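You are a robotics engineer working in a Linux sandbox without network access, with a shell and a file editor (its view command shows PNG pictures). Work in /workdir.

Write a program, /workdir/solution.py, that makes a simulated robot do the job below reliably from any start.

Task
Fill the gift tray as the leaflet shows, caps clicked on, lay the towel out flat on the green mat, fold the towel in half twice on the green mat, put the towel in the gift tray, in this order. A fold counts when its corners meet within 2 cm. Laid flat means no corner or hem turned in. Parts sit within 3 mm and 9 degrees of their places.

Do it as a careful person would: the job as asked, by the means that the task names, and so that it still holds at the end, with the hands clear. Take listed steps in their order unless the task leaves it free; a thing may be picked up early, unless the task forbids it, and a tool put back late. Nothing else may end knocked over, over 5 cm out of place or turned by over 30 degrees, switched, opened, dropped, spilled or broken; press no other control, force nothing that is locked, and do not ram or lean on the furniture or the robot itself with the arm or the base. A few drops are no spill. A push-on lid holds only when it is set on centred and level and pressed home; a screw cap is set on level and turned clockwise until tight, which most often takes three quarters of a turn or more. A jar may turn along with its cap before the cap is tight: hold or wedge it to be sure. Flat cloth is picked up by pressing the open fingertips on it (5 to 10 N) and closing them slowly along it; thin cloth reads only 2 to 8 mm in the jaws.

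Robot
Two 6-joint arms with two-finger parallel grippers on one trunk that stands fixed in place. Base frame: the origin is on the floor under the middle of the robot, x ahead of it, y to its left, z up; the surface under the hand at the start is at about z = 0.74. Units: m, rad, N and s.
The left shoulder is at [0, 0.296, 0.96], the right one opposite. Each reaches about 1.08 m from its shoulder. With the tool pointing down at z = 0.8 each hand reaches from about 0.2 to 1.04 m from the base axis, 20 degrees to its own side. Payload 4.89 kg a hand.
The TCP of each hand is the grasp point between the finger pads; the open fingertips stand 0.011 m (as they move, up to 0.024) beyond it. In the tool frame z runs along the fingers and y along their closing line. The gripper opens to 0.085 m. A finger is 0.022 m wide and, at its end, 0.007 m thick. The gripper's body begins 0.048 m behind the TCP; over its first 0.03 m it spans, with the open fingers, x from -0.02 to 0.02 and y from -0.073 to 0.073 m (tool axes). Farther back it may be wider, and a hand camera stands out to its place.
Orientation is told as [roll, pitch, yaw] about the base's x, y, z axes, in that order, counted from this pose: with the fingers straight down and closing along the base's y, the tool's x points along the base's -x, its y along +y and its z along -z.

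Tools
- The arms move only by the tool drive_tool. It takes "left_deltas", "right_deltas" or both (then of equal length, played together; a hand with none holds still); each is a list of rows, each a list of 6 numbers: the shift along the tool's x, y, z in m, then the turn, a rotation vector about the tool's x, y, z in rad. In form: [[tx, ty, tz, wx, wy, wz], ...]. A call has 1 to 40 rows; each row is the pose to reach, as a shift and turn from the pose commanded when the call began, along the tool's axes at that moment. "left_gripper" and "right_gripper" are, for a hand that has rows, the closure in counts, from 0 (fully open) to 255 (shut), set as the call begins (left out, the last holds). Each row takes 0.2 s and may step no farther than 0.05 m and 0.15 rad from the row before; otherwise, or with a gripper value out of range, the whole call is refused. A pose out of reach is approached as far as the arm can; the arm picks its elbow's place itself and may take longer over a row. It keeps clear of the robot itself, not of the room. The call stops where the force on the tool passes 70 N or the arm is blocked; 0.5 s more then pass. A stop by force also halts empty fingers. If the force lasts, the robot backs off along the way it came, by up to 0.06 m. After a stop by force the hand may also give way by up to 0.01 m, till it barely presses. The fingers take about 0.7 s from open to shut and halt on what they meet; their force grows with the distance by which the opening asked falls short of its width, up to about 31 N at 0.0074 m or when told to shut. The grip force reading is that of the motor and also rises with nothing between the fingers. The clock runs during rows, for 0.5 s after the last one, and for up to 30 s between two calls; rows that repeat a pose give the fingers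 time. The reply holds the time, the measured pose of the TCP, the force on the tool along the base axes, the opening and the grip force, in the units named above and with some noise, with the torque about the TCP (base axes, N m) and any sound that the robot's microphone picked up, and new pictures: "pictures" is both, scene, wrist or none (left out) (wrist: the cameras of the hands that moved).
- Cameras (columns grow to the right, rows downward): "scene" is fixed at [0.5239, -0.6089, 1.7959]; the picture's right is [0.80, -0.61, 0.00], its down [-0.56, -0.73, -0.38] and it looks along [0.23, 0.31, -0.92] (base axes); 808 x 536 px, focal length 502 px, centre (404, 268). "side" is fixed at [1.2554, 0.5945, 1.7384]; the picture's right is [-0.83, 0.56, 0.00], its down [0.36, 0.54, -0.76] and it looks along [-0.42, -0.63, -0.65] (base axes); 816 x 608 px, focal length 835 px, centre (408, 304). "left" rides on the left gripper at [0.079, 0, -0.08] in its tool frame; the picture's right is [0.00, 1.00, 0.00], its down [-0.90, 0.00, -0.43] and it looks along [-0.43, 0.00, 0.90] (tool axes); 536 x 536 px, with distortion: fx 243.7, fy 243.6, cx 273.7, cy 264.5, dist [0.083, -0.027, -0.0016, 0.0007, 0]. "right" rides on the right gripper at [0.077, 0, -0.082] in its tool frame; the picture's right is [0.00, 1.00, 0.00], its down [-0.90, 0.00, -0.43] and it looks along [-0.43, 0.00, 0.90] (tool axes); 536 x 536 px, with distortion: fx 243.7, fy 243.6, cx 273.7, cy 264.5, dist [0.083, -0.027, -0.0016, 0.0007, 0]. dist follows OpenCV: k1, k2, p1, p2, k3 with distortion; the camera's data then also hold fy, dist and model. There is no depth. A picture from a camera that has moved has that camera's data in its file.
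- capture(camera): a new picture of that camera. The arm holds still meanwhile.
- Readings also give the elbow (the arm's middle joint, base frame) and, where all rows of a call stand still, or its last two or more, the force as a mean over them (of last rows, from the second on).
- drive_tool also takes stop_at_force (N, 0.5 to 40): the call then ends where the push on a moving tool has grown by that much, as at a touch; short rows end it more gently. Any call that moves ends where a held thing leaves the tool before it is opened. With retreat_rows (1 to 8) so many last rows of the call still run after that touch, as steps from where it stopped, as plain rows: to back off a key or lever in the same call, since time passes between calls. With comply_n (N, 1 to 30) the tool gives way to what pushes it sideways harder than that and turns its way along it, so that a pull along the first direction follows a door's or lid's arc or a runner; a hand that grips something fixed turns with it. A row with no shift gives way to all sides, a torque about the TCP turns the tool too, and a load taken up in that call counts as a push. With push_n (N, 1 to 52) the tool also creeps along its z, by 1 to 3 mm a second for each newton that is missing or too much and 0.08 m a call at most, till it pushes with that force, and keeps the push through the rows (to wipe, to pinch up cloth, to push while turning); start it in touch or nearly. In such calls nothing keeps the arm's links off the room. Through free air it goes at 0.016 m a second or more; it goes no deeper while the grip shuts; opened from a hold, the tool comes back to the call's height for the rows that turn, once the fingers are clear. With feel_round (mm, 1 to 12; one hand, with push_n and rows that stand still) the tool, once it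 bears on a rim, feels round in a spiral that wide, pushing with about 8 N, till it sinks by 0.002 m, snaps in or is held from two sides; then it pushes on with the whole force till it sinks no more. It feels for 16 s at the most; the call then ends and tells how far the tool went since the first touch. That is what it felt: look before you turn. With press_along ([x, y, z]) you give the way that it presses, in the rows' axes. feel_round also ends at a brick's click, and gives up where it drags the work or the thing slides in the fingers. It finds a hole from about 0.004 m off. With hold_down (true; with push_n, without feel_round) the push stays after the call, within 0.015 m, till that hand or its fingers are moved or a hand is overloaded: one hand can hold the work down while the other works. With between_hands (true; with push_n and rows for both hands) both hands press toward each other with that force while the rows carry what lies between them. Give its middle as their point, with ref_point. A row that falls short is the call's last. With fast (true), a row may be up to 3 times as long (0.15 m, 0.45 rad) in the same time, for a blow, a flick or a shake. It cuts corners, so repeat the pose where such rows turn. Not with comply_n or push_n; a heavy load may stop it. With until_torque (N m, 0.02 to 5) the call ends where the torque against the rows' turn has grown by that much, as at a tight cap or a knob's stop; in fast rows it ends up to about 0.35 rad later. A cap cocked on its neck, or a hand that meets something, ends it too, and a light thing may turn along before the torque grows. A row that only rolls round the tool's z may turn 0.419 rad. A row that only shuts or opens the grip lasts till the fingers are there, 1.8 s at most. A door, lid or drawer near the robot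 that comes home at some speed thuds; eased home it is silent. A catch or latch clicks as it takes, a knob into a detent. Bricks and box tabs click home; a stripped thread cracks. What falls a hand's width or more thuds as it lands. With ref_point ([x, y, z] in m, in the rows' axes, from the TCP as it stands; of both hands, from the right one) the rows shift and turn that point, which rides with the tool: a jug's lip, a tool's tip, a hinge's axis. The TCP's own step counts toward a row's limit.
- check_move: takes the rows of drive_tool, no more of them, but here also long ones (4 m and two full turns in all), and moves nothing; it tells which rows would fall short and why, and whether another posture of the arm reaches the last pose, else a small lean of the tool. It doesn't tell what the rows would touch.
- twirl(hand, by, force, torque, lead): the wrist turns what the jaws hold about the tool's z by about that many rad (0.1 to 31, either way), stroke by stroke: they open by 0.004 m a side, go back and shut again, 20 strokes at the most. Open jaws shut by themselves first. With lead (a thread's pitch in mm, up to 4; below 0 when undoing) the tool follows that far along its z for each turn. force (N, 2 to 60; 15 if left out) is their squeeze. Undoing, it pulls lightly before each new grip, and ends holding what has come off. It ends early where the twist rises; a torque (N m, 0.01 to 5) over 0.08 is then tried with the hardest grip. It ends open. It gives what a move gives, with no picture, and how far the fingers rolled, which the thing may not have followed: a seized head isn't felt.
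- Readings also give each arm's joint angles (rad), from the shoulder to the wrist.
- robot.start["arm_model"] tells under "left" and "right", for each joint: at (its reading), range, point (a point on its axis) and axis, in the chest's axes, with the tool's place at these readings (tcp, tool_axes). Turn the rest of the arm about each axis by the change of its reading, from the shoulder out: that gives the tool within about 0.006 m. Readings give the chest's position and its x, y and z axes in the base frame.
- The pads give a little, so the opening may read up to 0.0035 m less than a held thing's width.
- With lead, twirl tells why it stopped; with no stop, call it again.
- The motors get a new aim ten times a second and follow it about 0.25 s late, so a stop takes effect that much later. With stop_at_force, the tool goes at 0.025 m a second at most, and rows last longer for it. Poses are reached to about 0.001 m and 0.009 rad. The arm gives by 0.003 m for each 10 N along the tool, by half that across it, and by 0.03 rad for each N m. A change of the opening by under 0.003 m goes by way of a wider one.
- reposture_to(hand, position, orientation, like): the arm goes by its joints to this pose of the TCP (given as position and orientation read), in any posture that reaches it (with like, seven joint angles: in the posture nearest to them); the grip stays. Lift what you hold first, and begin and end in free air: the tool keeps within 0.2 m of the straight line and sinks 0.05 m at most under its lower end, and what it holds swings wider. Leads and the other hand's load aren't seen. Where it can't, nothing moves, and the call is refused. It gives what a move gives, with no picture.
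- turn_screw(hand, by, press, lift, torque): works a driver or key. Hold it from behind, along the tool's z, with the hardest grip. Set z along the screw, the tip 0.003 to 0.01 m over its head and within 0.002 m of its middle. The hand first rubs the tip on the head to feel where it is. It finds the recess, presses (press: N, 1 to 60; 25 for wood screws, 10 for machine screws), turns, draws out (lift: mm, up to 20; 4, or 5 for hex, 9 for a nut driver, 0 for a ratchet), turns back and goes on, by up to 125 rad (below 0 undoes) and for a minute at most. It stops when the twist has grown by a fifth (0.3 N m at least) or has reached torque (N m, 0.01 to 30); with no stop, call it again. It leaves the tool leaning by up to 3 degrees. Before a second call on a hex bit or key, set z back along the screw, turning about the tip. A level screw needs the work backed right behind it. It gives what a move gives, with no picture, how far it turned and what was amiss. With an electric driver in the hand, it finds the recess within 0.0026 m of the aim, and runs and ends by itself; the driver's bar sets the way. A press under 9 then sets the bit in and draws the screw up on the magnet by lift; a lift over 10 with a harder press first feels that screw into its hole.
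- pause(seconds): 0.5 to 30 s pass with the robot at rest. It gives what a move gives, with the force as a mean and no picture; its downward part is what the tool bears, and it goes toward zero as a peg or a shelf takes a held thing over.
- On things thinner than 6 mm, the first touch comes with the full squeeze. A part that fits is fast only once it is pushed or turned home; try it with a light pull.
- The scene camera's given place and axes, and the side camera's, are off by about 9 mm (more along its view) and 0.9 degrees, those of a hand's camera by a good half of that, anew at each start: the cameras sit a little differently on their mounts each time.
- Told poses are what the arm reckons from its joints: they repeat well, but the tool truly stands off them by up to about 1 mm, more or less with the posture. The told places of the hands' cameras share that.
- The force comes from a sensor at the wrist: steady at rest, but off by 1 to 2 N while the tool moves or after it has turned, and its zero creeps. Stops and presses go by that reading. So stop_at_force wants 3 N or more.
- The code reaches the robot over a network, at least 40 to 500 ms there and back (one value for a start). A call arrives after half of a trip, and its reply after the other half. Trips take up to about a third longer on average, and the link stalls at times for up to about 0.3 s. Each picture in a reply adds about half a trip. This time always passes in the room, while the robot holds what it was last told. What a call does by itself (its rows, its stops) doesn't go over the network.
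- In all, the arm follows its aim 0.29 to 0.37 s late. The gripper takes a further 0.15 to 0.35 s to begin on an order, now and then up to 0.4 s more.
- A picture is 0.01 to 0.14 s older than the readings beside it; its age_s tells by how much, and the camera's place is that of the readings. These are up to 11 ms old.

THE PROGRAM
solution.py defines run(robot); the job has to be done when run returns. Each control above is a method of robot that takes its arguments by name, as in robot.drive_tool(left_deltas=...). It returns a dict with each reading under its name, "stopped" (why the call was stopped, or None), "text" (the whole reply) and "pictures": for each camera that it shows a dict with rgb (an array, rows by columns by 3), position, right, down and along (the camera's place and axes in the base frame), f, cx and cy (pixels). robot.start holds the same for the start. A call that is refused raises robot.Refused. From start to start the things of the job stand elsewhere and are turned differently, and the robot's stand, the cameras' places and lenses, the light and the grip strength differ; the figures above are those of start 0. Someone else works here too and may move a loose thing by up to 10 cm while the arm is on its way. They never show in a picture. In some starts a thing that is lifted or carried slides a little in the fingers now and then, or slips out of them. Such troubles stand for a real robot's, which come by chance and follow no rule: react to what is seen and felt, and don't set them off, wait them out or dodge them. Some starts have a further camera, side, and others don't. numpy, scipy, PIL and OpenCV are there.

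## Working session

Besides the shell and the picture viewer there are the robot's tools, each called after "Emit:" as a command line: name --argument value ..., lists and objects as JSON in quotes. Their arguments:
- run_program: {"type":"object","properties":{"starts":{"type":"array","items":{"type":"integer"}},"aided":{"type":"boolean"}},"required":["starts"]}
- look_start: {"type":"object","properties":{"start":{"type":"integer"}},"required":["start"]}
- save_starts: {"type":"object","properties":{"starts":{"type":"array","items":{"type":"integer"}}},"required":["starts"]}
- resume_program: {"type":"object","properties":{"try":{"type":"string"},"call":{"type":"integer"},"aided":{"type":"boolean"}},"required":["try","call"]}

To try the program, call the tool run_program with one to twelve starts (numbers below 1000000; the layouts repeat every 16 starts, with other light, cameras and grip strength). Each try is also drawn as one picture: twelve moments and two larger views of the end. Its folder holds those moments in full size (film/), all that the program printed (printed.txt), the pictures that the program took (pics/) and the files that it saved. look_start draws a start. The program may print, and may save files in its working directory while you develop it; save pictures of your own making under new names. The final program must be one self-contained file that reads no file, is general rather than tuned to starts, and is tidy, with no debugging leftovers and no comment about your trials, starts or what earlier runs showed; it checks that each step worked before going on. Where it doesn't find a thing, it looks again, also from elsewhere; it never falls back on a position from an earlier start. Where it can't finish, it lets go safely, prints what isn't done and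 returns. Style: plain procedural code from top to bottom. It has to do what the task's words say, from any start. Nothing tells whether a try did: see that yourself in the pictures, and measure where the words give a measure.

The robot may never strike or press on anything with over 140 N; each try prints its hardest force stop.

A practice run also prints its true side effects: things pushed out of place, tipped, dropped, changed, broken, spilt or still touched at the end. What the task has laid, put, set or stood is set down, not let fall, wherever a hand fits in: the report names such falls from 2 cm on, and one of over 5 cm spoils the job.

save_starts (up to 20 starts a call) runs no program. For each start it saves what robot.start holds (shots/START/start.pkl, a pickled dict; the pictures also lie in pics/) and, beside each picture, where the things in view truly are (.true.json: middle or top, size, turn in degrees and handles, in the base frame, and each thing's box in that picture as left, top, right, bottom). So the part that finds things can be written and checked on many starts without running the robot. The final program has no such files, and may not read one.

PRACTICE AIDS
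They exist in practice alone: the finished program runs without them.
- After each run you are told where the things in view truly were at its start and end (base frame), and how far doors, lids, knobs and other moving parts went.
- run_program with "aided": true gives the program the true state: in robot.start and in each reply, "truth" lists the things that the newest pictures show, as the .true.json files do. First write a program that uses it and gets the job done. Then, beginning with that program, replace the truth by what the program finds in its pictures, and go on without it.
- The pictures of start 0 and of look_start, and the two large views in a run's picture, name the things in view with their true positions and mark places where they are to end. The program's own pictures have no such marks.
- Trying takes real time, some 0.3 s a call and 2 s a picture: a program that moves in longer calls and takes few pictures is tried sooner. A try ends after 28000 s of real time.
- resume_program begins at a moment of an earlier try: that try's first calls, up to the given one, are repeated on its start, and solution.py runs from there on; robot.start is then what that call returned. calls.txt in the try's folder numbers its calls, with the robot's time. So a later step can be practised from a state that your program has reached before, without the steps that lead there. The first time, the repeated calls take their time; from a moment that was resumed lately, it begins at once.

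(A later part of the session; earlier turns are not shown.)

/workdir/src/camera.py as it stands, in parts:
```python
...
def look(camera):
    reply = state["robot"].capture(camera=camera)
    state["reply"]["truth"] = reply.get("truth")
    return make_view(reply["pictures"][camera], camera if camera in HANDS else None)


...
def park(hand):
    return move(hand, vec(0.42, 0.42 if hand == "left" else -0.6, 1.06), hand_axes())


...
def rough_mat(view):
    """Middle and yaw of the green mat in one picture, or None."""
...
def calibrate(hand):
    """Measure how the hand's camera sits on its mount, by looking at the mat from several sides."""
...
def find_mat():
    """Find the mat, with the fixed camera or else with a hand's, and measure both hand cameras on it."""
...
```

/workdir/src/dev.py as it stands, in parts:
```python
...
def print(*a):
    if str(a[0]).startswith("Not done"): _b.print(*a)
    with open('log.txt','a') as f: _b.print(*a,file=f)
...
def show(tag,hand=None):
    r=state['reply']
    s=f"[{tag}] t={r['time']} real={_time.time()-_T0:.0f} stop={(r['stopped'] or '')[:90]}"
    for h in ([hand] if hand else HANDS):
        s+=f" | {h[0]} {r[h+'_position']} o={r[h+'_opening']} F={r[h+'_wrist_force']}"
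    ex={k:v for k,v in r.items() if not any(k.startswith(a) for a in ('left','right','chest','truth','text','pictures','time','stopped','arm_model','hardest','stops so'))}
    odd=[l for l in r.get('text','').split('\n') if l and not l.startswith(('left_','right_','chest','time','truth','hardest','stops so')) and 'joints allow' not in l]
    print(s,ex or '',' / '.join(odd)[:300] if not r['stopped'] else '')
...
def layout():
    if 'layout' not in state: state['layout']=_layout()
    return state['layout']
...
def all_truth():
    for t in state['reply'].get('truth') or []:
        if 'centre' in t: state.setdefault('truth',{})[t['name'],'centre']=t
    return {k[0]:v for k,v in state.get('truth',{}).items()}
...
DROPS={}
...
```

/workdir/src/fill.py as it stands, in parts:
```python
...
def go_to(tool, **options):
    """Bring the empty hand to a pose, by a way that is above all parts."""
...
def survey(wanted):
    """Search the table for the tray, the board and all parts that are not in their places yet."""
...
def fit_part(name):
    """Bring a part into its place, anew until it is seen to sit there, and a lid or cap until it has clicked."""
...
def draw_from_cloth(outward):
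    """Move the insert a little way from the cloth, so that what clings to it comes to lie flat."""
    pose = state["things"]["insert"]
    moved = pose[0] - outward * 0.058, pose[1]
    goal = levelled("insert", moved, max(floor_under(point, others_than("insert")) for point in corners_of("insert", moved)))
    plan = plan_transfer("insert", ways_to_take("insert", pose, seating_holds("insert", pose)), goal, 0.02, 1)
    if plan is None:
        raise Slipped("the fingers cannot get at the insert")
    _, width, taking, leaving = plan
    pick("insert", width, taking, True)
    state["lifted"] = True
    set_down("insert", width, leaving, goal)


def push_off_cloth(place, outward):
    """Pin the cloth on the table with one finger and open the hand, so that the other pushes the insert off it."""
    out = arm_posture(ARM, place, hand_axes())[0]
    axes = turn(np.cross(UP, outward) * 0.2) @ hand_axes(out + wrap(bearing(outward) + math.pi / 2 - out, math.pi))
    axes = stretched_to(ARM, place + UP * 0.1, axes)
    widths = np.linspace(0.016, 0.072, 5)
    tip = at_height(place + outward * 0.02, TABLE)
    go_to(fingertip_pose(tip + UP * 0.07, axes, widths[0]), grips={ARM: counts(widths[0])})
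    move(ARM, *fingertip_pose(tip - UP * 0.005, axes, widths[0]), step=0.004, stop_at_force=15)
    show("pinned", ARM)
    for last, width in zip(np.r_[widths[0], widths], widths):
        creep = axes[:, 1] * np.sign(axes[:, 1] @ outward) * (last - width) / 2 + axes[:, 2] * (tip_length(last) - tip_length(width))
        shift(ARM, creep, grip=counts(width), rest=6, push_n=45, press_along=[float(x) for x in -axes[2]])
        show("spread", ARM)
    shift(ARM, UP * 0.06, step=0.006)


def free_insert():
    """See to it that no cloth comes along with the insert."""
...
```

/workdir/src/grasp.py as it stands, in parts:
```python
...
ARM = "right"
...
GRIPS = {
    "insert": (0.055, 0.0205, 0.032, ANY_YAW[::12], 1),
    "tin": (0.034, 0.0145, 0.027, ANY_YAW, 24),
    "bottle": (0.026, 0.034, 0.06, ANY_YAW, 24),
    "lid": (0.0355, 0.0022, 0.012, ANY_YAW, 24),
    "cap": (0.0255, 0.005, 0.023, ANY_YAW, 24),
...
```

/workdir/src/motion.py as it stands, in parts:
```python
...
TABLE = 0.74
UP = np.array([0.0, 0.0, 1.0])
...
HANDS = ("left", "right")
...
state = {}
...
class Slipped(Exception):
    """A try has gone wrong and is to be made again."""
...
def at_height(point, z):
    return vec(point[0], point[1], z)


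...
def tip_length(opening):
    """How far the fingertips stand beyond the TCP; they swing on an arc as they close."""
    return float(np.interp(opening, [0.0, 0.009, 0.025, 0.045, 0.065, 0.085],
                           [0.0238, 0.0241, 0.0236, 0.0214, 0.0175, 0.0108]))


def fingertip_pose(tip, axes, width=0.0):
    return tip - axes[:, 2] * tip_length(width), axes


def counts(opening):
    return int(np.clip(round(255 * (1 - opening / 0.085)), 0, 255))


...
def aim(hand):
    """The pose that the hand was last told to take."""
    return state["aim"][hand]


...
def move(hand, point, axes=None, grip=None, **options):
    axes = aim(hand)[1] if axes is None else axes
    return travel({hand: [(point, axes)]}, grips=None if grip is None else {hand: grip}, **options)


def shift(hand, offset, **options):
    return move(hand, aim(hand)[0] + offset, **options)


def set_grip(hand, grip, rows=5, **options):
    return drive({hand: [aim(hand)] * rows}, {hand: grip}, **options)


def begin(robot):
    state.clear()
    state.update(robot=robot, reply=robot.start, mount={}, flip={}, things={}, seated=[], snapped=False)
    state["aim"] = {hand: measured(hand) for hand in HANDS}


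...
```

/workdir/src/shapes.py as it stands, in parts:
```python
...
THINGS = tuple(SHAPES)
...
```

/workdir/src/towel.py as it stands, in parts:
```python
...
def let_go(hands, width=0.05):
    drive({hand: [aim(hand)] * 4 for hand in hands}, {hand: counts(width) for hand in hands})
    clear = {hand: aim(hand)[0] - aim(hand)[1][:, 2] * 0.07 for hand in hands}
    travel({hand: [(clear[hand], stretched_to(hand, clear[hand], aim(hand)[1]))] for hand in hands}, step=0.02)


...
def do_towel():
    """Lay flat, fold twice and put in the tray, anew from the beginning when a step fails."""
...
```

```bash
cd /workdir && cat > src/e14.py <<'E'

def run(robot):
    begin(robot)
    park('right')
    park('left')
    state['mat']=rough_mat(look('scene'))
    all_truth()
    calibrate('right')
    survey(THINGS)
    free_insert()
    fit_part('insert')
    park('right')
    show('end')
E
./build.sh motion.py camera.py shapes.py find.py grasp.py fill.py dev.py e14.py
```

```text
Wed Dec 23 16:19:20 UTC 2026
```

Emit:
run_program --starts '[11,27,1]' --aided true

```text
start 11: the program ran to its end; ended at 212 s after 68 calls; force stops 0; side effects: none; picture: runs/054_start11/film.png
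truly, at the start (base frame, m): cork insert middle [0.909, -0.732, 0.763], turned -82.0 degrees; mist bottle middle [0.769, -0.582, 0.791], turned -145.0 degrees; balm tin middle [0.812, -0.735, 0.756], turned 88.0 degrees; gift case middle [0.916, -0.545, 0.76], turned -49.0 degrees; gift card middle [0.712, -0.65, 0.777], turned -175.0 degrees; mist cap middle [1.043, -0.599, 0.756], turned -27.0 degrees; balm lid middle [0.7, -0.59, 0.757], turned -97.0 degrees; towel middle [0.808, -0.038, 0.761], its own corners [[0.73, -0.099, 0.773], [0.678, -0.036, 0.743], [0.732, -0.021, 0.754], [0.894, -0.12, 0.743]], 29% lying open; green mat top [0.825, -0.04, 0.74], turned 90.0 degrees; gift tray top [0.803, -0.395, 0.746], turned -90.0 degrees
truly, at the end (base frame, m): cork insert middle [0.971, -0.395, 0.762], turned -90.0 degrees; mist bottle middle [0.768, -0.579, 0.791], turned -145.0 degrees; balm tin middle [0.812, -0.735, 0.756], turned 88.0 degrees; gift case middle [0.911, -0.53, 0.76], turned -51.0 degrees; gift card middle [0.712, -0.649, 0.777], turned -175.0 degrees; mist cap middle [1.042, -0.599, 0.756], turned -29.0 degrees; balm lid middle [0.699, -0.589, 0.757], turned -97.0 degrees; towel middle [0.808, -0.038, 0.761], its own corners [[0.73, -0.099, 0.773], [0.678, -0.036, 0.743], [0.732, -0.021, 0.754], [0.894, -0.12, 0.743]], 29% lying open; green mat top [0.825, -0.04, 0.74], turned 90.0 degrees; gift tray top [0.803, -0.395, 0.746], turned -90.0 degrees

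start 27: the program ran to its end; ended at 215 s after 68 calls; force stops 0; side effects: none; picture: runs/054_start27/film.png
truly, at the start (base frame, m): cork insert middle [0.909, -0.732, 0.763], turned -82.0 degrees; mist bottle middle [0.769, -0.582, 0.791], turned -145.0 degrees; balm tin middle [0.812, -0.735, 0.756], turned 88.0 degrees; gift case middle [0.916, -0.545, 0.76], turned -49.0 degrees; gift card middle [0.712, -0.65, 0.777], turned -175.0 degrees; mist cap middle [1.043, -0.599, 0.756], turned -27.0 degrees; balm lid middle [0.7, -0.59, 0.757], turned -97.0 degrees; towel middle [0.808, -0.038, 0.761], its own corners [[0.73, -0.099, 0.773], [0.678, -0.036, 0.743], [0.732, -0.021, 0.754], [0.894, -0.12, 0.743]], 29% lying open; green mat top [0.825, -0.04, 0.74], turned 90.0 degrees; gift tray top [0.803, -0.395, 0.746], turned -90.0 degrees
truly, at the end (base frame, m): cork insert middle [0.972, -0.394, 0.762], turned -90.0 degrees; mist bottle middle [0.767, -0.569, 0.791], turned -145.0 degrees; balm tin middle [0.812, -0.735, 0.756], turned 88.0 degrees; gift case middle [0.912, -0.525, 0.76], turned -49.0 degrees; gift card middle [0.71, -0.638, 0.777], turned -175.0 degrees; mist cap middle [1.041, -0.597, 0.756], turned -33.0 degrees; balm lid middle [0.697, -0.578, 0.757], turned -97.0 degrees; towel middle [0.808, -0.038, 0.761], its own corners [[0.73, -0.099, 0.773], [0.678, -0.036, 0.743], [0.732, -0.021, 0.754], [0.894, -0.12, 0.743]], 29% lying open; green mat top [0.825, -0.04, 0.74], turned 90.0 degrees; gift tray top [0.803, -0.395, 0.746], turned -90.0 degrees

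start 1: the program ran to its end; ended at 151 s after 42 calls; force stops 0; side effects: none; picture: runs/054_start1/film.png
truly, at the start (base frame, m): cork insert middle [0.854, -0.766, 0.764], turned 122.0 degrees; mist bottle middle [0.686, -0.744, 0.78], turned -60.0 degrees; balm tin middle [0.899, -0.581, 0.767], turned 97.0 degrees; gift case middle [0.995, -0.568, 0.749], turned -15.0 degrees; gift card middle [0.637, -0.685, 0.777], turned -180.0 degrees; mist cap middle [0.591, -0.591, 0.751], turned -101.0 degrees; balm lid middle [0.83, -0.616, 0.757], turned -142.0 degrees; towel middle [0.741, -0.078, 0.76], its own corners [[0.652, -0.103, 0.772], [0.629, -0.022, 0.743], [0.679, -0.021, 0.751], [0.788, -0.197, 0.755]], 28% lying open; green mat top [0.775, -0.09, 0.74], turned 90.0 degrees; gift tray top [0.753, -0.445, 0.746], turned -90.0 degrees
truly, at the end (base frame, m): cork insert middle [0.923, -0.444, 0.762], turned -90.0 degrees; mist bottle middle [0.686, -0.744, 0.78], turned -60.0 degrees; balm tin middle [0.899, -0.581, 0.767], turned 97.0 degrees; gift case middle [0.995, -0.568, 0.749], turned -15.0 degrees; gift card middle [0.637, -0.685, 0.777], turned -180.0 degrees; mist cap middle [0.591, -0.591, 0.751], turned -101.0 degrees; balm lid middle [0.83, -0.616, 0.757], turned -142.0 degrees; towel middle [0.741, -0.078, 0.76], its own corners [[0.652, -0.103, 0.772], [0.629, -0.022, 0.743], [0.679, -0.021, 0.751], [0.788, -0.197, 0.755]], 28% lying open; green mat top [0.775, -0.09, 0.74], turned 90.0 degrees; gift tray top [0.753, -0.445, 0.746], turned -90.0 degrees
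```

```bash
cd /workdir; for s in 11 27 1; do echo "#### $s"; grep -v "^   search\|expected\|hover" runs/054_start$s/log.txt | cut -c1-170 | head -44; done
```

```text
#### 11
calib right [0.0011 -0.0084 -0.0096 0.0017 0.0061 -0.0089 0.8240 -0.0399 0.7394 0.0014 0.3493 0.4694] 0.10173579838651478 1202
   locate insert true [0.909, -0.732, 0.763] y -82.0 t 4 err [-0.9 -0.1 -0.7] yaw -81.9 tilt 2.9 0.71
   cloth 0.48
   top [0.98, -0.915, 0.769]
[at insert] t=81.0 real=136 stop= | r [0.907, -0.7301, 0.7882] o=0.0712 F=[-0.2, 0.3, -0.4]  
[shut] t=83.2 real=144 stop= | r [0.9071, -0.73, 0.7884] o=0.0552 F=[-0.4, 0.1, -0.1]  
   in hand insert true [0.907, -0.732, 0.763] y -82.0 t 4 err [ 0.5 -0.8 -1.9] yaw -82.0 tilt 2.7 0.63
[carried] t=86.7 real=178 stop= | r [0.8987, -0.6718, 0.8048] o=0.0552 F=[-0.1, 0.0, -0.6]  
[set down] t=88.8 real=198 stop=stopped in row 7 (right hand): the force on the tool changed by as much as was asked; the  | r [0.8988, -0.6716, 0.7919] o=0.0552 F=[0.0, 
   locate insert true [0.899, -0.674, 0.767] y -82.0 t 0 err [-0.7 -0.7 -0.9] yaw -82.1 tilt 0.0 0.71
   cloth 0.4
   top [0.971, -0.89, 0.767]
[pinned] t=109.5 real=286 stop=stopped in row 19 (right hand): the force on the tool changed by as much as was asked; the | r [0.921, -0.7847, 0.7696] o=0.016 F=[-0.4, 0.
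[spread] t=111.7 real=333 stop= | r [0.9217, -0.7872, 0.7671] o=0.0176 F=[-2.2, -2.8, 43.4]  
[spread] t=114.7 real=403 stop= | r [0.9213, -0.7775, 0.7615] o=0.0348 F=[-1.8, 2.8, 37.3]  
[spread] t=116.7 real=448 stop= | r [0.9202, -0.7726, 0.7594] o=0.0464 F=[2.1, -2.9, 35.3]  
[spread] t=118.8 real=516 stop= | r [0.9181, -0.7682, 0.7565] o=0.0604 F=[-1.3, -9.7, 35.6]  
[spread] t=120.9 real=573 stop= | r [0.9176, -0.7581, 0.7523] o=0.0752 F=[-3.0, -3.8, 34.7]  
   locate insert true [0.89, -0.608, 0.777] y -85.0 t 8 err [  5.5 -69.8 -20.9] yaw -83.3 tilt 0.0 0.12
   fallen insert true [0.89, -0.608, 0.777] y -85.0 t 8 err [-0.2 -0.5 -2.2] yaw -84.4 tilt 7.2 [0.66, 0.6, 0.66]
   locate insert true [0.89, -0.608, 0.777] y -85.0 t 8 err [-0.3 -0.4 -1.5] yaw -84.6 tilt 7.7 0.75
   cloth 0.0
   cloth 0.0
   top [0.962, -0.873, 0.764]
   seat tray true [0.835, -0.395, 0.752] y -90.0 t 0 err [-0.6 -0.1 -0.7] yaw 0.1 tilt 0.0 0.83
   locate insert true [0.89, -0.608, 0.777] y -85.0 t 8 err [-0.1 -0.4 -1.9] yaw -84.6 tilt 8.0 0.75
   plan 1.0 0.055 take [ 0.07  0.12 -0.99] leave [ 0.  0. -1.]
[at insert] t=183.1 real=741 stop= | r [0.8874, -0.6108, 0.7989] o=0.0712 F=[-0.2, 0.3, 0.1]  
[shut] t=185.4 real=747 stop= | r [0.8874, -0.6109, 0.7991] o=0.0552 F=[-0.4, 0.4, 2.5]  
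   in hand insert true [0.889, -0.609, 0.776] y -84.0 t 8 err [-0.3  0.2 -1.4] yaw -84.1 tilt 6.9 0.66
[carried] t=193.0 real=765 stop= | r [0.971, -0.3949, 0.8116] o=0.0548 F=[-0.5, 0.3, -0.2]  
   in hand insert true [0.971, -0.395, 0.785] y -90.0 t 0 err [-0.5 -0.4 -2.3] yaw -89.5 tilt 0.4 0.69
   slid [0.1 0.1 4.2] turned [-0.4  0.2  0.4]
[down -0.0010] t=197.1 real=776 stop=stopped in row 10 (right hand): the force on the tool changed by as much as was asked; the | r [0.971, -0.3946, 0.7892] o=0.0548 F=[0
   seat tray true [0.835, -0.395, 0.752] y -90.0 t 0 err [-2.4  0.3 -0.6] yaw -0.1 tilt 0.0 0.78
   in place? insert true [0.971, -0.395, 0.762] y -90.0 t 0 err [-0.7 -0.9 -1.2] yaw -89.5 tilt 0.4 0.84 [ 0.7 -0.9 -1.2]
[end] t=211.7 real=810 stop= | l [0.4202, 0.4193, 1.0597] o=0.0852 F=[-0.5, 0.2, -0.1] | r [0.4205, -0.5986, 1.0616] o=0.0852 F=[1.7, 2.2, -1.4]  
#### 27
calib right [-0.0009 0.0017 0.0036 -0.0037 0.0028 -0.0063 0.8255 -0.0398 0.7391 0.0001 0.3502 0.4702] 0.1065471059153601 1183
   locate insert true [0.909, -0.732, 0.763] y -82.0 t 4 err [-0.1 -0.1 -0.7] yaw -82.0 tilt 3.1 0.66
   cloth 0.43
   top [0.98, -0.915, 0.769]
[at insert] t=81.8 real=137 stop= | r [0.9088, -0.7307, 0.7885] o=0.0712 F=[0.1, 0.2, -0.1]  
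[shut] t=84.1 real=143 stop= | r [0.9088, -0.7307, 0.7885] o=0.0548 F=[0.4, 0.1, -0.1]  
   in hand insert true [0.909, -0.732, 0.763] y -82.0 t 4 err [ 0.1 -0.3 -1.6] yaw -81.8 tilt 2.9 0.57
[carried] t=87.7 real=174 stop= | r [0.9004, -0.6721, 0.8047] o=0.0548 F=[0.2, -0.4, -0.7]  
[set down] t=89.9 real=193 stop=stopped in row 7 (right hand): the force on the tool changed by as much as was asked; the  | r [0.9007, -0.6724, 0.7919] o=0.0548 F=[0.0, 
   locate insert true [0.901, -0.674, 0.767] y -82.0 t 0 err [ 0.1 -0.9 -1.1] yaw -81.9 tilt 0.0 0.68
   cloth 0.41
   top [0.972, -0.891, 0.767]
[pinned] t=111.2 real=275 stop=stopped in row 19 (right hand): the force on the tool changed by as much as was asked; the | r [0.9237, -0.7842, 0.7697] o=0.0165 F=[0.3, 0
[spread] t=113.3 real=321 stop= | r [0.9248, -0.7857, 0.7667] o=0.0185 F=[-4.0, 0.3, 44.0]  
[spread] t=115.4 real=369 stop= | r [0.9242, -0.7795, 0.7636] o=0.0345 F=[1.5, -4.1, 44.6]  
[spread] t=117.5 real=418 stop= | r [0.9228, -0.7742, 0.7574] o=0.054 F=[2.3, -9.3, 44.8]  
[spread] t=119.7 real=480 stop= | r [0.9213, -0.7689, 0.7492] o=0.08 F=[5.5, -13.3, 42.7]  
[spread] t=121.8 real=549 stop= | r [0.9205, -0.7616, 0.7463] o=0.086 F=[3.0, -12.0, 45.3]  
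   locate insert true [0.896, -0.611, 0.775] y -85.0 t 9 err [  4.1 -62.6  -7.9] yaw -85.1 tilt 0.0 0.11
   fallen insert true [0.896, -0.611, 0.775] y -85.0 t 9 err [ 0.2 -0.2 -1.3] yaw -84.7 tilt 8.2 [0.59, 0.53, 0.65]
   locate insert true [0.896, -0.611, 0.775] y -85.0 t 9 err [ 0.3 -0.4 -1.3] yaw -84.7 tilt 8.5 0.69
   cloth 0.0
   cloth 0.0
   top [0.963, -0.87, 0.764]
   seat tray true [0.835, -0.395, 0.752] y -90.0 t 0 err [ 0.3  0.3 -0.6] yaw -0.1 tilt 0.0 0.79
   locate insert true [0.896, -0.611, 0.775] y -85.0 t 9 err [ 0.6 -0.5 -1.3] yaw -84.8 tilt 8.5 0.72
   plan 1.0 0.055 take [-0.    0.15 -0.99] leave [ 0.  0. -1.]
[at insert] t=185.9 real=729 stop= | r [0.8968, -0.6154, 0.7986] o=0.0712 F=[0.1, 0.0, 0.3]  
[shut] t=188.3 real=735 stop= | r [0.8969, -0.6155, 0.7987] o=0.0548 F=[0.1, 0.2, 2.6]  
   in hand insert true [0.897, -0.611, 0.775] y -85.0 t 9 err [-0.  -0.8 -1.5] yaw -85.0 tilt 7.6 0.59
[carried] t=196.2 real=761 stop= | r [0.9722, -0.3947, 0.8123] o=0.0548 F=[0.3, -0.3, -0.1]  
   in hand insert true [0.972, -0.394, 0.789] y -90.0 t 0 err [ 0.1 -0.7 -2.1] yaw -90.1 tilt 0.5 0.59
   slid [-0.  -0.2 -0.1] turned [ 0.1  0.1 -0.1]
[down 0.0000] t=200.5 real=771 stop=stopped in row 10 (right hand): the force on the tool changed by as much as was asked; the | r [0.9725, -0.3946, 0.786] o=0.0548 F=[0.
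   seat tray true [0.835, -0.395, 0.752] y -90.0 t 0 err [-0.3  0.5 -0.5] yaw -0.2 tilt 0.0 0.65
   in place? insert true [0.972, -0.394, 0.762] y -90.0 t 0 err [ 0.2 -0.9 -1.2] yaw -90.1 tilt 0.6 0.78 [ 0.5  0.1 -1.2]
[end] t=214.6 real=801 stop= | l [0.4196, 0.4197, 1.0601] o=0.0853 F=[0.2, 0.2, -0.1] | r [0.4197, -0.5982, 1.0607] o=0.0853 F=[-2.6, 3.9, -5.2]  
#### 1
calib right [-0.0001 0.0040 -0.0033 -0.0053 0.0088 0.0117 0.7755 -0.0901 0.7388 -0.0034 0.3500 0.4703] 0.11623890392393732 1220
   locate insert true [0.854, -0.766, 0.764] y 122.0 t 5 err [-0.2  1.3 -1.8] yaw 121.7 tilt 4.3 0.76
   cloth 0.0
   cloth 0.04
   top [0.93, -0.965, 0.768]
   seat tray true [0.785, -0.445, 0.752] y -90.0 t 0 err [-0.3  0.9 -0.5] yaw -0.2 tilt 0.0 0.89
   locate insert true [0.854, -0.766, 0.764] y 122.0 t 5 err [-0.4  1.3 -1.3] yaw 121.8 tilt 4.2 0.81
   plan 0.5 0.055 take [-0.    0.07 -1.  ] leave [ 0.  0. -1.]
[at insert] t=115.5 real=192 stop= | r [0.8534, -0.7671, 0.7869] o=0.0712 F=[0.7, 0.6, -0.6]  
[shut] t=118.0 real=199 stop= | r [0.8534, -0.7671, 0.7871] o=0.0551 F=[0.5, 0.2, 2.2]  
   in hand insert true [0.854, -0.766, 0.764] y 122.0 t 5 err [-0.5  1.3 -1.5] yaw 121.8 tilt 4.1 0.63
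[carried] t=130.1 real=232 stop= | r [0.922, -0.4448, 0.8119] o=0.0551 F=[0.1, -6.8, 0.1]  
   in hand insert true [0.923, -0.445, 0.788] y -90.0 t 0 err [-0.6 -0.7 -0.6] yaw -90.2 tilt 0.9 0.71
   slid [ 0.5 -0.8 -0.2] turned [-1.1  0.5  0. ]
[down -0.0001] t=134.8 real=242 stop=stopped in row 10 (right hand): the force on the tool changed by as much as was asked; the | r [0.9223, -0.4447, 0.7858] o=0.0551 F=[
   seat tray true [0.785, -0.445, 0.752] y -90.0 t 0 err [-0.3  1.  -0.5] yaw -0.2 tilt 0.0 0.84
   in place? insert true [0.923, -0.444, 0.762] y -90.0 t 0 err [-0.4 -0.6 -0.9] yaw -90.1 tilt 0.9 0.94 [ 0.9 -0.  -0.9]
[end] t=151.1 real=266 stop= | l [0.4202, 0.4202, 1.0598] o=0.0853 F=[0.6, 0.3, -0.2] | r [0.4201, -0.5998, 1.061] o=0.0853 F=[1.1, 3.3, -1.4]  
```

```bash
cd /workdir && python - <<'E'
def sub(p,a,b):
    s=open(p).read(); assert s.count(a)==1,(p,a,s.count(a)); open(p,'w').write(s.replace(a,b))
F='/workdir/src/fill.py'
sub(F,'''    widths = np.linspace(0.016, 0.072, 5)
    tip = at_height(place + outward * 0.02, TABLE)
    go_to(fingertip_pose(tip + UP * 0.07, axes, widths[0]), grips={ARM: counts(widths[0])})
    move(ARM, *fingertip_pose(tip - UP * 0.005, axes, widths[0]), step=0.004, stop_at_force=15)
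    show("pinned", ARM)
    for last, width in zip(np.r_[widths[0], widths], widths):
        creep = axes[:, 1] * np.sign(axes[:, 1] @ outward) * (last - width) / 2 + axes[:, 2] * (tip_length(last) - tip_length(width))
        shift(ARM, creep, grip=counts(width), rest=6, push_n=45, press_along=[float(x) for x in -axes[2]])
        show("spread", ARM)
''','''    tip = at_height(place + outward * 0.02, TABLE)
    go_to(fingertip_pose(tip + UP * 0.07, axes), grips={ARM: counts(0.016)})
    move(ARM, *fingertip_pose(tip - UP * 0.005, axes), step=0.004, stop_at_force=15)
    show("pinned", ARM)
    for width in np.linspace(0.016, 0.072, 5):
        shift(ARM, -outward * 0.002, grip=counts(width), rest=6, push_n=45, press_along=[float(x) for x in -axes[2]])
        show("spread", ARM)
''')
sub(F,'outward * 0.058','outward * 0.055')
E
cat > src/e15.py <<'E'

PARTS = ("insert", "tin", "bottle", "lid", "cap", "card", "case")
_put=put_in_tray
_travel=travel
def _dropping_put(points, edge, goal):
    global put_in_tray, travel
    put_in_tray=_put
    if layout()==2:
        _put(points, edge, goal); raise Slipped('dev: redo from tray')
    def tr(paths, **o):
        global travel
        if o.get('rest')==5 and o.get('step')==0.02:
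            travel=_travel
            p,r=paths['right'][0]; a=aim('right')[0]
            _travel({'right':[(a+(p-a)*0.75,r)]},step=0.02); set_grip('right',counts(0.05)); set_grip('right',255); print('DROPPED towel')
        return _travel(paths, **o)
    travel=tr
    _put(points, edge, goal)
def run(robot):
    global put_in_tray
    begin(robot)
    try:
        find_mat()
        survey(THINGS)
        mode={2:'towel',7:'towel',0:'drops',8:'drops',3:'drops'}.get(layout(),'full'); print('mode',mode)
        if mode=='drops':
            rng=np.random.default_rng(int(abs(robot.start['pictures']['scene']['rgb'].astype(int).sum()))%100000)
            for name in GRIPS:
                if rng.random()<0.6 or name=='card': DROPS[name]=[(rng.uniform(0.1,0.97), 1.0 if name!='insert' and rng.random()<0.25 else 0)]
            print('drops',DROPS)
        free_insert()
        for name in PARTS[:1 if mode=='towel' else 7]:
            print("=====", name)
            fit_part(name)
        print("===== towel")
        if mode=='towel': put_in_tray=_dropping_put
        if mode!='drops': do_towel()
    except (GiveUp, robot.Refused) as trouble:
        left = ["the %s is not in its place" % name for name in PARTS if name not in state["seated"]]
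        print("Not done (%s): %s." % (trouble, ", ".join(left + ["the towel is not folded in the tray"])))
        let_go(HANDS)
    for hand in HANDS:
        park(hand)
    show("end")
E
./build.sh motion.py camera.py shapes.py find.py grasp.py fill.py towel.py dev.py e15.py
```

```text
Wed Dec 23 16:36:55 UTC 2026
```

Emit:
run_program --starts '[43,44,45,46,37,41,2,7,0,8,3]' --aided true

```text
start 43: the program ran to its end; ended at 1368 s after 419 calls; force stops 0; side effects: pyjama top was pushed out of place; picture: runs/055_start43/film.png
truly, at the start (base frame, m): cork insert middle [0.909, -0.732, 0.763], turned -82.0 degrees; mist bottle middle [0.769, -0.582, 0.791], turned -145.0 degrees; balm tin middle [0.812, -0.735, 0.756], turned 88.0 degrees; gift case middle [0.916, -0.545, 0.76], turned -49.0 degrees; gift card middle [0.712, -0.65, 0.777], turned -175.0 degrees; mist cap middle [1.043, -0.599, 0.756], turned -27.0 degrees; balm lid middle [0.7, -0.59, 0.757], turned -97.0 degrees; towel middle [0.808, -0.038, 0.761], its own corners [[0.73, -0.099, 0.773], [0.678, -0.036, 0.743], [0.732, -0.021, 0.754], [0.894, -0.12, 0.743]], 29% lying open; green mat top [0.825, -0.04, 0.74], turned 90.0 degrees; gift tray top [0.803, -0.395, 0.746], turned -90.0 degrees
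truly, at the end (base frame, m): cork insert middle [0.973, -0.393, 0.762], turned -89.0 degrees; mist bottle middle [0.974, -0.455, 0.796], turned -114.0 degrees; balm tin middle [0.973, -0.405, 0.782], turned 127.0 degrees; gift case middle [0.971, -0.352, 0.78], turned -89.0 degrees; gift card middle [0.972, -0.317, 0.786], turned -90.0 degrees; mist cap middle [0.974, -0.455, 0.83], turned -49.0 degrees; balm lid middle [0.973, -0.405, 0.798], turned -105.0 degrees; towel middle [0.798, -0.401, 0.761], its own corners [[0.69, -0.453, 0.761], [0.7, -0.461, 0.771], [0.694, -0.46, 0.749], [0.692, -0.454, 0.755]], 26% lying open; green mat top [0.825, -0.04, 0.74], turned 90.0 degrees; gift tray top [0.805, -0.392, 0.746], turned -90.0 degrees

start 44: the program ran to its end; ended at 876 s after 259 calls; force stops 0; side effects: none; picture: runs/055_start44/film.png
truly, at the start (base frame, m): cork insert middle [0.897, -0.692, 0.767], turned 167.0 degrees; mist bottle middle [0.953, -0.593, 0.791], turned -60.0 degrees; balm tin middle [0.841, -0.773, 0.756], turned -22.0 degrees; gift case middle [0.779, -0.779, 0.749], turned -108.0 degrees; gift card middle [0.637, -0.685, 0.777], turned 180.0 degrees; mist cap middle [0.583, -0.65, 0.751], turned 123.0 degrees; balm lid middle [0.736, -0.646, 0.757], turned 133.0 degrees; towel middle [0.731, -0.05, 0.76], its own corners [[0.658, -0.105, 0.77], [0.605, -0.042, 0.743], [0.653, -0.031, 0.754], [0.816, -0.142, 0.752]], 28% lying open; green mat top [0.775, -0.09, 0.74], turned 90.0 degrees; gift tray top [0.753, -0.445, 0.746], turned -90.0 degrees
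truly, at the end (base frame, m): cork insert middle [0.923, -0.448, 0.762], turned -90.0 degrees; mist bottle middle [0.924, -0.51, 0.796], turned -107.0 degrees; balm tin middle [0.924, -0.46, 0.782], turned 2.0 degrees; gift case middle [0.923, -0.407, 0.78], turned -90.0 degrees; gift card middle [0.924, -0.372, 0.786], turned -90.0 degrees; mist cap middle [0.924, -0.51, 0.83], turned 134.0 degrees; balm lid middle [0.924, -0.46, 0.798], turned 116.0 degrees; towel middle [0.748, -0.449, 0.76], its own corners [[0.646, -0.507, 0.749], [0.642, -0.501, 0.755], [0.642, -0.5, 0.762], [0.65, -0.513, 0.771]], 26% lying open; green mat top [0.775, -0.09, 0.74], turned 90.0 degrees; gift tray top [0.755, -0.446, 0.746], turned -90.0 degrees

start 45: the program ran to its end; ended at 1006 s after 273 calls; force stops 0; side effects: none; picture: runs/055_start45/film.png
truly, at the start (base frame, m): cork insert middle [0.942, -0.686, 0.767], turned 3.0 degrees; mist bottle middle [0.752, -0.677, 0.791], turned -134.0 degrees; balm tin middle [0.804, -0.752, 0.756], turned 9.0 degrees; gift case middle [0.694, -0.602, 0.76], turned -19.0 degrees; gift card middle [0.62, -0.683, 0.777], turned 178.0 degrees; mist cap middle [0.648, -0.77, 0.751], turned -24.0 degrees; balm lid middle [0.781, -0.605, 0.757], turned 81.0 degrees; towel middle [0.787, -0.021, 0.761], its own corners [[0.695, -0.04, 0.772], [0.674, 0.039, 0.743], [0.737, 0.04, 0.749], [0.83, -0.132, 0.749]], 27% lying open; green mat top [0.775, -0.09, 0.74], turned 90.0 degrees; gift tray top [0.753, -0.445, 0.746], turned -90.0 degrees; gift tray middle [0.785, -0.445, 0.752], turned -90.0 degrees; gift board middle [0.769, -0.654, 0.75], turned 178.0 degrees
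truly, at the end (base frame, m): cork insert middle [0.924, -0.445, 0.762], turned -91.0 degrees; mist bottle middle [0.923, -0.507, 0.796], turned -170.0 degrees; balm tin middle [0.924, -0.456, 0.782], turned 91.0 degrees; gift case middle [0.924, -0.405, 0.78], turned -92.0 degrees; gift card middle [0.926, -0.369, 0.786], turned -90.0 degrees; mist cap middle [0.923, -0.507, 0.83], turned 1.0 degrees; balm lid middle [0.924, -0.456, 0.798], turned 56.0 degrees; towel middle [0.75, -0.445, 0.76], its own corners [[0.639, -0.493, 0.761], [0.65, -0.5, 0.771], [0.644, -0.497, 0.749], [0.641, -0.494, 0.755]], 26% lying open; green mat top [0.775, -0.09, 0.74], turned 90.0 degrees; gift tray top [0.756, -0.443, 0.746], turned -91.0 degrees

start 46: the program ran to its end; ended at 882 s after 266 calls; force stops 0; side effects: none; picture: runs/055_start46/film.png
truly, at the start (base frame, m): cork insert middle [0.824, -0.72, 0.767], turned 36.0 degrees; mist bottle middle [0.662, -0.747, 0.78], turned -76.0 degrees; balm tin middle [1.003, -0.718, 0.767], turned 43.0 degrees; gift case middle [0.885, -0.604, 0.76], turned -33.0 degrees; gift card middle [0.687, -0.685, 0.777], turned -180.0 degrees; mist cap middle [0.749, -0.588, 0.762], turned -127.0 degrees; balm lid middle [0.64, -0.607, 0.746], turned -93.0 degrees; towel middle [0.786, -0.083, 0.761], its own corners [[0.685, -0.064, 0.763], [0.703, 0.014, 0.743], [0.753, -0.01, 0.753], [0.781, -0.212, 0.748]], 27% lying open; green mat top [0.825, -0.09, 0.74], turned 90.0 degrees; gift tray top [0.803, -0.445, 0.746], turned -90.0 degrees
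truly, at the end (base frame, m): cork insert middle [0.971, -0.443, 0.762], turned -90.0 degrees; mist bottle middle [0.971, -0.505, 0.796], turned -47.0 degrees; balm tin middle [0.971, -0.455, 0.782], turned 49.0 degrees; gift case middle [0.971, -0.402, 0.78], turned -90.0 degrees; gift card middle [0.971, -0.367, 0.786], turned -90.0 degrees; mist cap middle [0.971, -0.505, 0.83], turned -98.0 degrees; balm lid middle [0.971, -0.455, 0.798], turned -143.0 degrees; towel middle [0.793, -0.443, 0.76], its own corners [[0.688, -0.505, 0.761], [0.698, -0.51, 0.772], [0.691, -0.5, 0.749], [0.69, -0.5, 0.755]], 26% lying open; green mat top [0.825, -0.09, 0.74], turned 90.0 degrees; gift tray top [0.803, -0.445, 0.746], turned -90.0 degrees

start 37: the program ran to its end; ended at 1472 s after 410 calls; force stops 0; side effects: none; picture: runs/055_start37/film.png
truly, at the start (base frame, m): cork insert middle [0.9, -0.686, 0.767], turned -180.0 degrees; mist bottle middle [0.725, -0.69, 0.791], turned -33.0 degrees; balm tin middle [0.855, -0.754, 0.756], turned 28.0 degrees; gift case middle [1.038, -0.652, 0.749], turned 125.0 degrees; gift card middle [0.687, -0.685, 0.777], turned -180.0 degrees; mist cap middle [0.772, -0.621, 0.762], turned -159.0 degrees; balm lid middle [0.833, -0.587, 0.757], turned 171.0 degrees; towel middle [0.845, -0.15, 0.761], its own corners [[0.759, -0.184, 0.771], [0.726, -0.11, 0.743], [0.779, -0.092, 0.772], [0.89, -0.255, 0.751]], 27% lying open; green mat top [0.825, -0.09, 0.74], turned 90.0 degrees; gift tray top [0.803, -0.445, 0.746], turned -90.0 degrees
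truly, at the end (base frame, m): cork insert middle [0.975, -0.463, 0.762], turned -91.0 degrees; mist bottle middle [0.973, -0.525, 0.796], turned -9.0 degrees; balm tin middle [0.975, -0.474, 0.782], turned 83.0 degrees; gift case middle [0.798, -0.459, 0.755], turned 90.0 degrees; gift card middle [0.977, -0.387, 0.786], turned -91.0 degrees; mist cap middle [0.973, -0.525, 0.83], turned -163.0 degrees; balm lid middle [0.975, -0.474, 0.798], turned -149.0 degrees; towel middle [0.845, -0.15, 0.761], its own corners [[0.759, -0.184, 0.771], [0.726, -0.11, 0.743], [0.779, -0.092, 0.772], [0.89, -0.255, 0.751]], 27% lying open; green mat top [0.825, -0.09, 0.74], turned 90.0 degrees; gift tray top [0.807, -0.461, 0.746], turned -91.0 degrees
Not done (the case does not sit in its place): the case is not in its place, the towel is not folded in the tray.

start 41: the program ran to its end; ended at 911 s after 277 calls; force stops 0; side effects: none; picture: runs/055_start41/film.png
truly, at the start (base frame, m): cork insert middle [0.856, -0.736, 0.762], turned -150.0 degrees; mist bottle middle [0.671, -0.598, 0.791], turned -3.0 degrees; balm tin middle [0.617, -0.568, 0.767], turned 59.0 degrees; gift case middle [0.987, -0.568, 0.749], turned 160.0 degrees; gift card middle [0.637, -0.635, 0.777], turned -180.0 degrees; mist cap middle [0.59, -0.638, 0.753], turned -82.0 degrees; balm lid middle [0.702, -0.754, 0.746], turned 153.0 degrees; towel middle [0.815, -0.017, 0.76], its own corners [[0.709, -0.053, 0.757], [0.699, 0.033, 0.743], [0.747, 0.031, 0.752], [0.891, -0.101, 0.746]], 26% lying open; green mat top [0.775, -0.04, 0.74], turned 90.0 degrees; gift tray top [0.753, -0.395, 0.746], turned -90.0 degrees; gift board middle [0.785, -0.6,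 0.75], turned -180.0 degrees; gift tray middle [0.785, -0.395, 0.752], turned -90.0 degrees
truly, at the end (base frame, m): cork insert middle [0.922, -0.394, 0.762], turned -91.0 degrees; mist bottle middle [0.922, -0.457, 0.796], turned -37.0 degrees; balm tin middle [0.922, -0.406, 0.782], turned 91.0 degrees; gift case middle [0.923, -0.354, 0.78], turned -91.0 degrees; gift card middle [0.923, -0.318, 0.786], turned -91.0 degrees; mist cap middle [0.922, -0.457, 0.83], turned 176.0 degrees; balm lid middle [0.922, -0.406, 0.798], turned 140.0 degrees; towel middle [0.745, -0.392, 0.76], its own corners [[0.636, -0.447, 0.762], [0.65, -0.454, 0.771], [0.642, -0.446, 0.749], [0.638, -0.448, 0.756]], 26% lying open; green mat top [0.775, -0.04, 0.74], turned 90.0 degrees; gift tray top [0.753, -0.395, 0.746], turned -90.0 degrees

start 2: the program ran to its end; ended at 1820 s after 604 calls; force stops 0; side effects: none; picture: runs/055_start2/film.png
truly, at the start (base frame, m): cork insert middle [0.85, -0.686, 0.767], turned -180.0 degrees; mist bottle middle [0.678, -0.644, 0.791], turned -76.0 degrees; balm tin middle [0.79, -0.623, 0.767], turned 26.0 degrees; gift case middle [0.97, -0.621, 0.755], turned 176.0 degrees; gift card middle [0.637, -0.685, 0.777], turned -180.0 degrees; mist cap middle [0.613, -0.74, 0.751], turned 151.0 degrees; balm lid middle [0.728, -0.783, 0.746], turned 163.0 degrees; towel middle [0.742, -0.054, 0.761], its own corners [[0.653, -0.069, 0.771], [0.639, 0.015, 0.743], [0.703, 0.036, 0.782], [0.768, -0.171, 0.752]], 26% lying open; green mat top [0.775, -0.09, 0.74], turned 90.0 degrees; gift tray top [0.753, -0.445, 0.746], turned -90.0 degrees; gift board middle [0.785, -0.65, 0.75], turned -180.0 degrees
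truly, at the end (base frame, m): cork insert middle [0.923, -0.444, 0.762], turned -90.0 degrees; mist bottle middle [0.678, -0.644, 0.791], turned -76.0 degrees; balm tin middle [0.79, -0.623, 0.767], turned 26.0 degrees; gift case middle [0.97, -0.621, 0.755], turned 176.0 degrees; gift card middle [0.637, -0.685, 0.777], turned -180.0 degrees; mist cap middle [0.613, -0.74, 0.751], turned 151.0 degrees; balm lid middle [0.728, -0.783, 0.746], turned 163.0 degrees; towel middle [0.774, -0.089, 0.743], its own corners [[0.647, 0.114, 0.763], [0.904, 0.118, 0.743], [0.904, -0.298, 0.745], [0.632, -0.292, 0.743]], 98% lying open; green mat top [0.775, -0.09, 0.74], turned 90.0 degrees; gift tray top [0.753, -0.445, 0.746], turned -90.0 degrees
Not done (the towel does not lie flat): the tin is not in its place, the bottle is not in its place, the lid is not in its place, the cap is not in its place, the card is not in its place, the case is not in its place, the towel is not folded in the tray.

start 7: the program ran to its end; ended at 1110 s after 353 calls; force stops 0; side effects: none; picture: runs/055_start7/film.png
truly, at the start (base frame, m): cork insert middle [0.895, -0.677, 0.767], turned -1.0 degrees; mist bottle middle [0.594, -0.63, 0.78], turned -131.0 degrees; balm tin middle [0.59, -0.694, 0.756], turned -3.0 degrees; gift case middle [0.827, -0.753, 0.749], turned -89.0 degrees; gift card middle [0.637, -0.685, 0.777], turned -180.0 degrees; mist cap middle [0.924, -0.588, 0.762], turned -155.0 degrees; balm lid middle [0.754, -0.78, 0.746], turned 58.0 degrees; towel middle [0.804, -0.105, 0.76], its own corners [[0.706, -0.102, 0.77], [0.714, -0.018, 0.743], [0.761, -0.036, 0.752], [0.811, -0.228, 0.75]], 27% lying open; green mat top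 [0.775, -0.09, 0.74], turned 90.0 degrees; gift tray top [0.753, -0.445, 0.746], turned -90.0 degrees
truly, at the end (base frame, m): cork insert middle [0.923, -0.445, 0.762], turned -90.0 degrees; mist bottle middle [0.594, -0.63, 0.78], turned -131.0 degrees; balm tin middle [0.59, -0.694, 0.756], turned -3.0 degrees; gift case middle [0.827, -0.753, 0.749], turned -89.0 degrees; gift card middle [0.637, -0.685, 0.777], turned -180.0 degrees; mist cap middle [0.924, -0.588, 0.762], turned -155.0 degrees; balm lid middle [0.754, -0.78, 0.746], turned 58.0 degrees; towel middle [0.748, -0.449, 0.759], its own corners [[0.649, -0.513, 0.769], [0.643, -0.512, 0.762], [0.648, -0.511, 0.756], [0.648, -0.508, 0.75]], 26% lying open; green mat top [0.775, -0.09, 0.74], turned 90.0 degrees; gift tray top [0.753, -0.445, 0.746], turned -90.0 degrees

start 0: the program ran to its end; ended at 1760 s after 467 calls; force stops 0; side effects: none; picture: runs/055_start0/film.png
truly, at the start (base frame, m): cork insert middle [0.847, -0.646, 0.767], turned 107.0 degrees; mist bottle middle [0.756, -0.546, 0.791], turned 159.0 degrees; balm tin middle [0.651, -0.702, 0.756], turned 46.0 degrees; gift case middle [1.01, -0.596, 0.749], turned -92.0 degrees; gift card middle [0.654, -0.639, 0.777], turned -176.0 degrees; mist cap middle [0.584, -0.561, 0.751], turned -78.0 degrees; balm lid middle [0.684, -0.562, 0.757], turned 59.0 degrees; towel middle [0.761, -0.026, 0.76], its own corners [[0.688, -0.082, 0.77], [0.635, -0.018, 0.743], [0.684, -0.01, 0.757], [0.85, -0.112, 0.75]], 28% lying open; green mat top [0.775, -0.04, 0.74], turned 90.0 degrees; gift tray top [0.753, -0.395, 0.746], turned -90.0 degrees; gift tray middle [0.785, -0.395, 0.752], turned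 -90.0 degrees; gift board middle [0.799, -0.595, 0.75], turned -176.0 degrees
truly, at the end (base frame, m): cork insert middle [0.653, -0.031, 0.762], turned -11.0 degrees; mist bottle middle [0.714, -0.044, 0.796], turned -174.0 degrees; balm tin middle [0.665, -0.033, 0.782], turned 172.0 degrees; gift case middle [1.01, -0.596, 0.749], turned -92.0 degrees; gift card middle [0.851, -0.293, 0.752], turned -148.0 degrees; mist cap middle [0.714, -0.044, 0.83], turned 12.0 degrees; balm lid middle [0.665, -0.033, 0.798], turned -93.0 degrees; towel middle [0.695, 0.052, 0.762], its own corners [[0.561, 0.068, 0.766], [0.613, 0.14, 0.743], [0.658, 0.093, 0.756], [0.691, 0.002, 0.765]], 25% lying open; green mat top [0.775, -0.04, 0.74], turned 90.0 degrees; gift tray top [0.62, -0.198, 0.746], turned -11.0 degrees
Not done (the insert is not to be found): the card is not in its place, the case is not in its place, the towel is not folded in the tray.

start 8: the program ran to its end; ended at 1491 s after 415 calls; force stops 0; side effects: none; picture: runs/055_start8/film.png
truly, at the start (base frame, m): cork insert middle [0.884, -0.691, 0.767], turned 16.0 degrees; mist bottle middle [0.676, -0.675, 0.791], turned -57.0 degrees; balm tin middle [0.75, -0.76, 0.756], turned 64.0 degrees; gift case middle [1.002, -0.601, 0.749], turned 20.0 degrees; gift card middle [0.637, -0.685, 0.777], turned 180.0 degrees; mist cap middle [0.657, -0.581, 0.762], turned 98.0 degrees; balm lid middle [0.735, -0.655, 0.757], turned 29.0 degrees; towel middle [0.779, -0.147, 0.76], its own corners [[0.7, -0.186, 0.771], [0.658, -0.116, 0.743], [0.708, -0.107, 0.753], [0.841, -0.254, 0.752]], 26% lying open; green mat top [0.775, -0.09, 0.74], turned 90.0 degrees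; gift tray top [0.753, -0.445, 0.746], turned -90.0 degrees
truly, at the end (base frame, m): cork insert middle [0.911, -0.438, 0.762], turned -90.0 degrees; mist bottle middle [0.911, -0.501, 0.796], turned 95.0 degrees; balm tin middle [0.912, -0.45, 0.782], turned -86.0 degrees; gift case middle [1.002, -0.601, 0.749], turned 20.0 degrees; gift card middle [0.637, -0.685, 0.777], turned -180.0 degrees; mist cap middle [0.657, -0.581, 0.762], turned 98.0 degrees; balm lid middle [0.921, -0.458, 0.804], turned -157.0 degrees; towel middle [0.779, -0.147, 0.76], its own corners [[0.7, -0.186, 0.771], [0.658, -0.116, 0.743], [0.708, -0.107, 0.753], [0.841, -0.254, 0.752]], 26% lying open; green mat top [0.775, -0.09, 0.74], turned 90.0 degrees; gift tray top [0.744, -0.441, 0.746], turned -90.0 degrees
Not done (the lid does not sit in its place): the lid is not in its place, the cap is not in its place, the card is not in its place, the case is not in its place, the towel is not folded in the tray.

start 3: the program ran to its end; ended at 1158 s after 321 calls; force stops 0; side effects: none; picture: runs/055_start3/film.png
truly, at the start (base frame, m): cork insert middle [0.807, -0.712, 0.767], turned -178.0 degrees; mist bottle middle [0.599, -0.689, 0.78], turned -178.0 degrees; balm tin middle [0.794, -0.605, 0.767], turned -1.0 degrees; gift case middle [0.953, -0.647, 0.76], turned 152.0 degrees; gift card middle [0.637, -0.685, 0.777], turned -180.0 degrees; mist cap middle [0.631, -0.764, 0.751], turned 67.0 degrees; balm lid middle [0.771, -0.827, 0.746], turned -163.0 degrees; towel middle [0.765, -0.078, 0.76], its own corners [[0.669, -0.087, 0.769], [0.657, -0.01, 0.743], [0.71, -0.02, 0.754], [0.807, -0.193, 0.744]], 28% lying open; gift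 tray top [0.753, -0.445, 0.746], turned -90.0 degrees
truly, at the end (base frame, m): cork insert middle [0.923, -0.443, 0.762], turned -90.0 degrees; mist bottle middle [0.923, -0.505, 0.796], turned 123.0 degrees; balm tin middle [0.924, -0.455, 0.782], turned 12.0 degrees; gift case middle [0.923, -0.402, 0.78], turned -90.0 degrees; gift card middle [0.924, -0.367, 0.786], turned -90.0 degrees; mist cap middle [0.923, -0.505, 0.83], turned 3.0 degrees; balm lid middle [0.924, -0.455, 0.798], turned -178.0 degrees; towel middle [0.765, -0.078, 0.76], its own corners [[0.669, -0.087, 0.769], [0.657, -0.01, 0.743], [0.71, -0.02, 0.754], [0.807, -0.193, 0.744]], 28% lying open; green mat top [0.775, -0.09, 0.74], turned 90.0 degrees; gift tray top [0.754, -0.444, 0.746], turned -90.0 degrees
```

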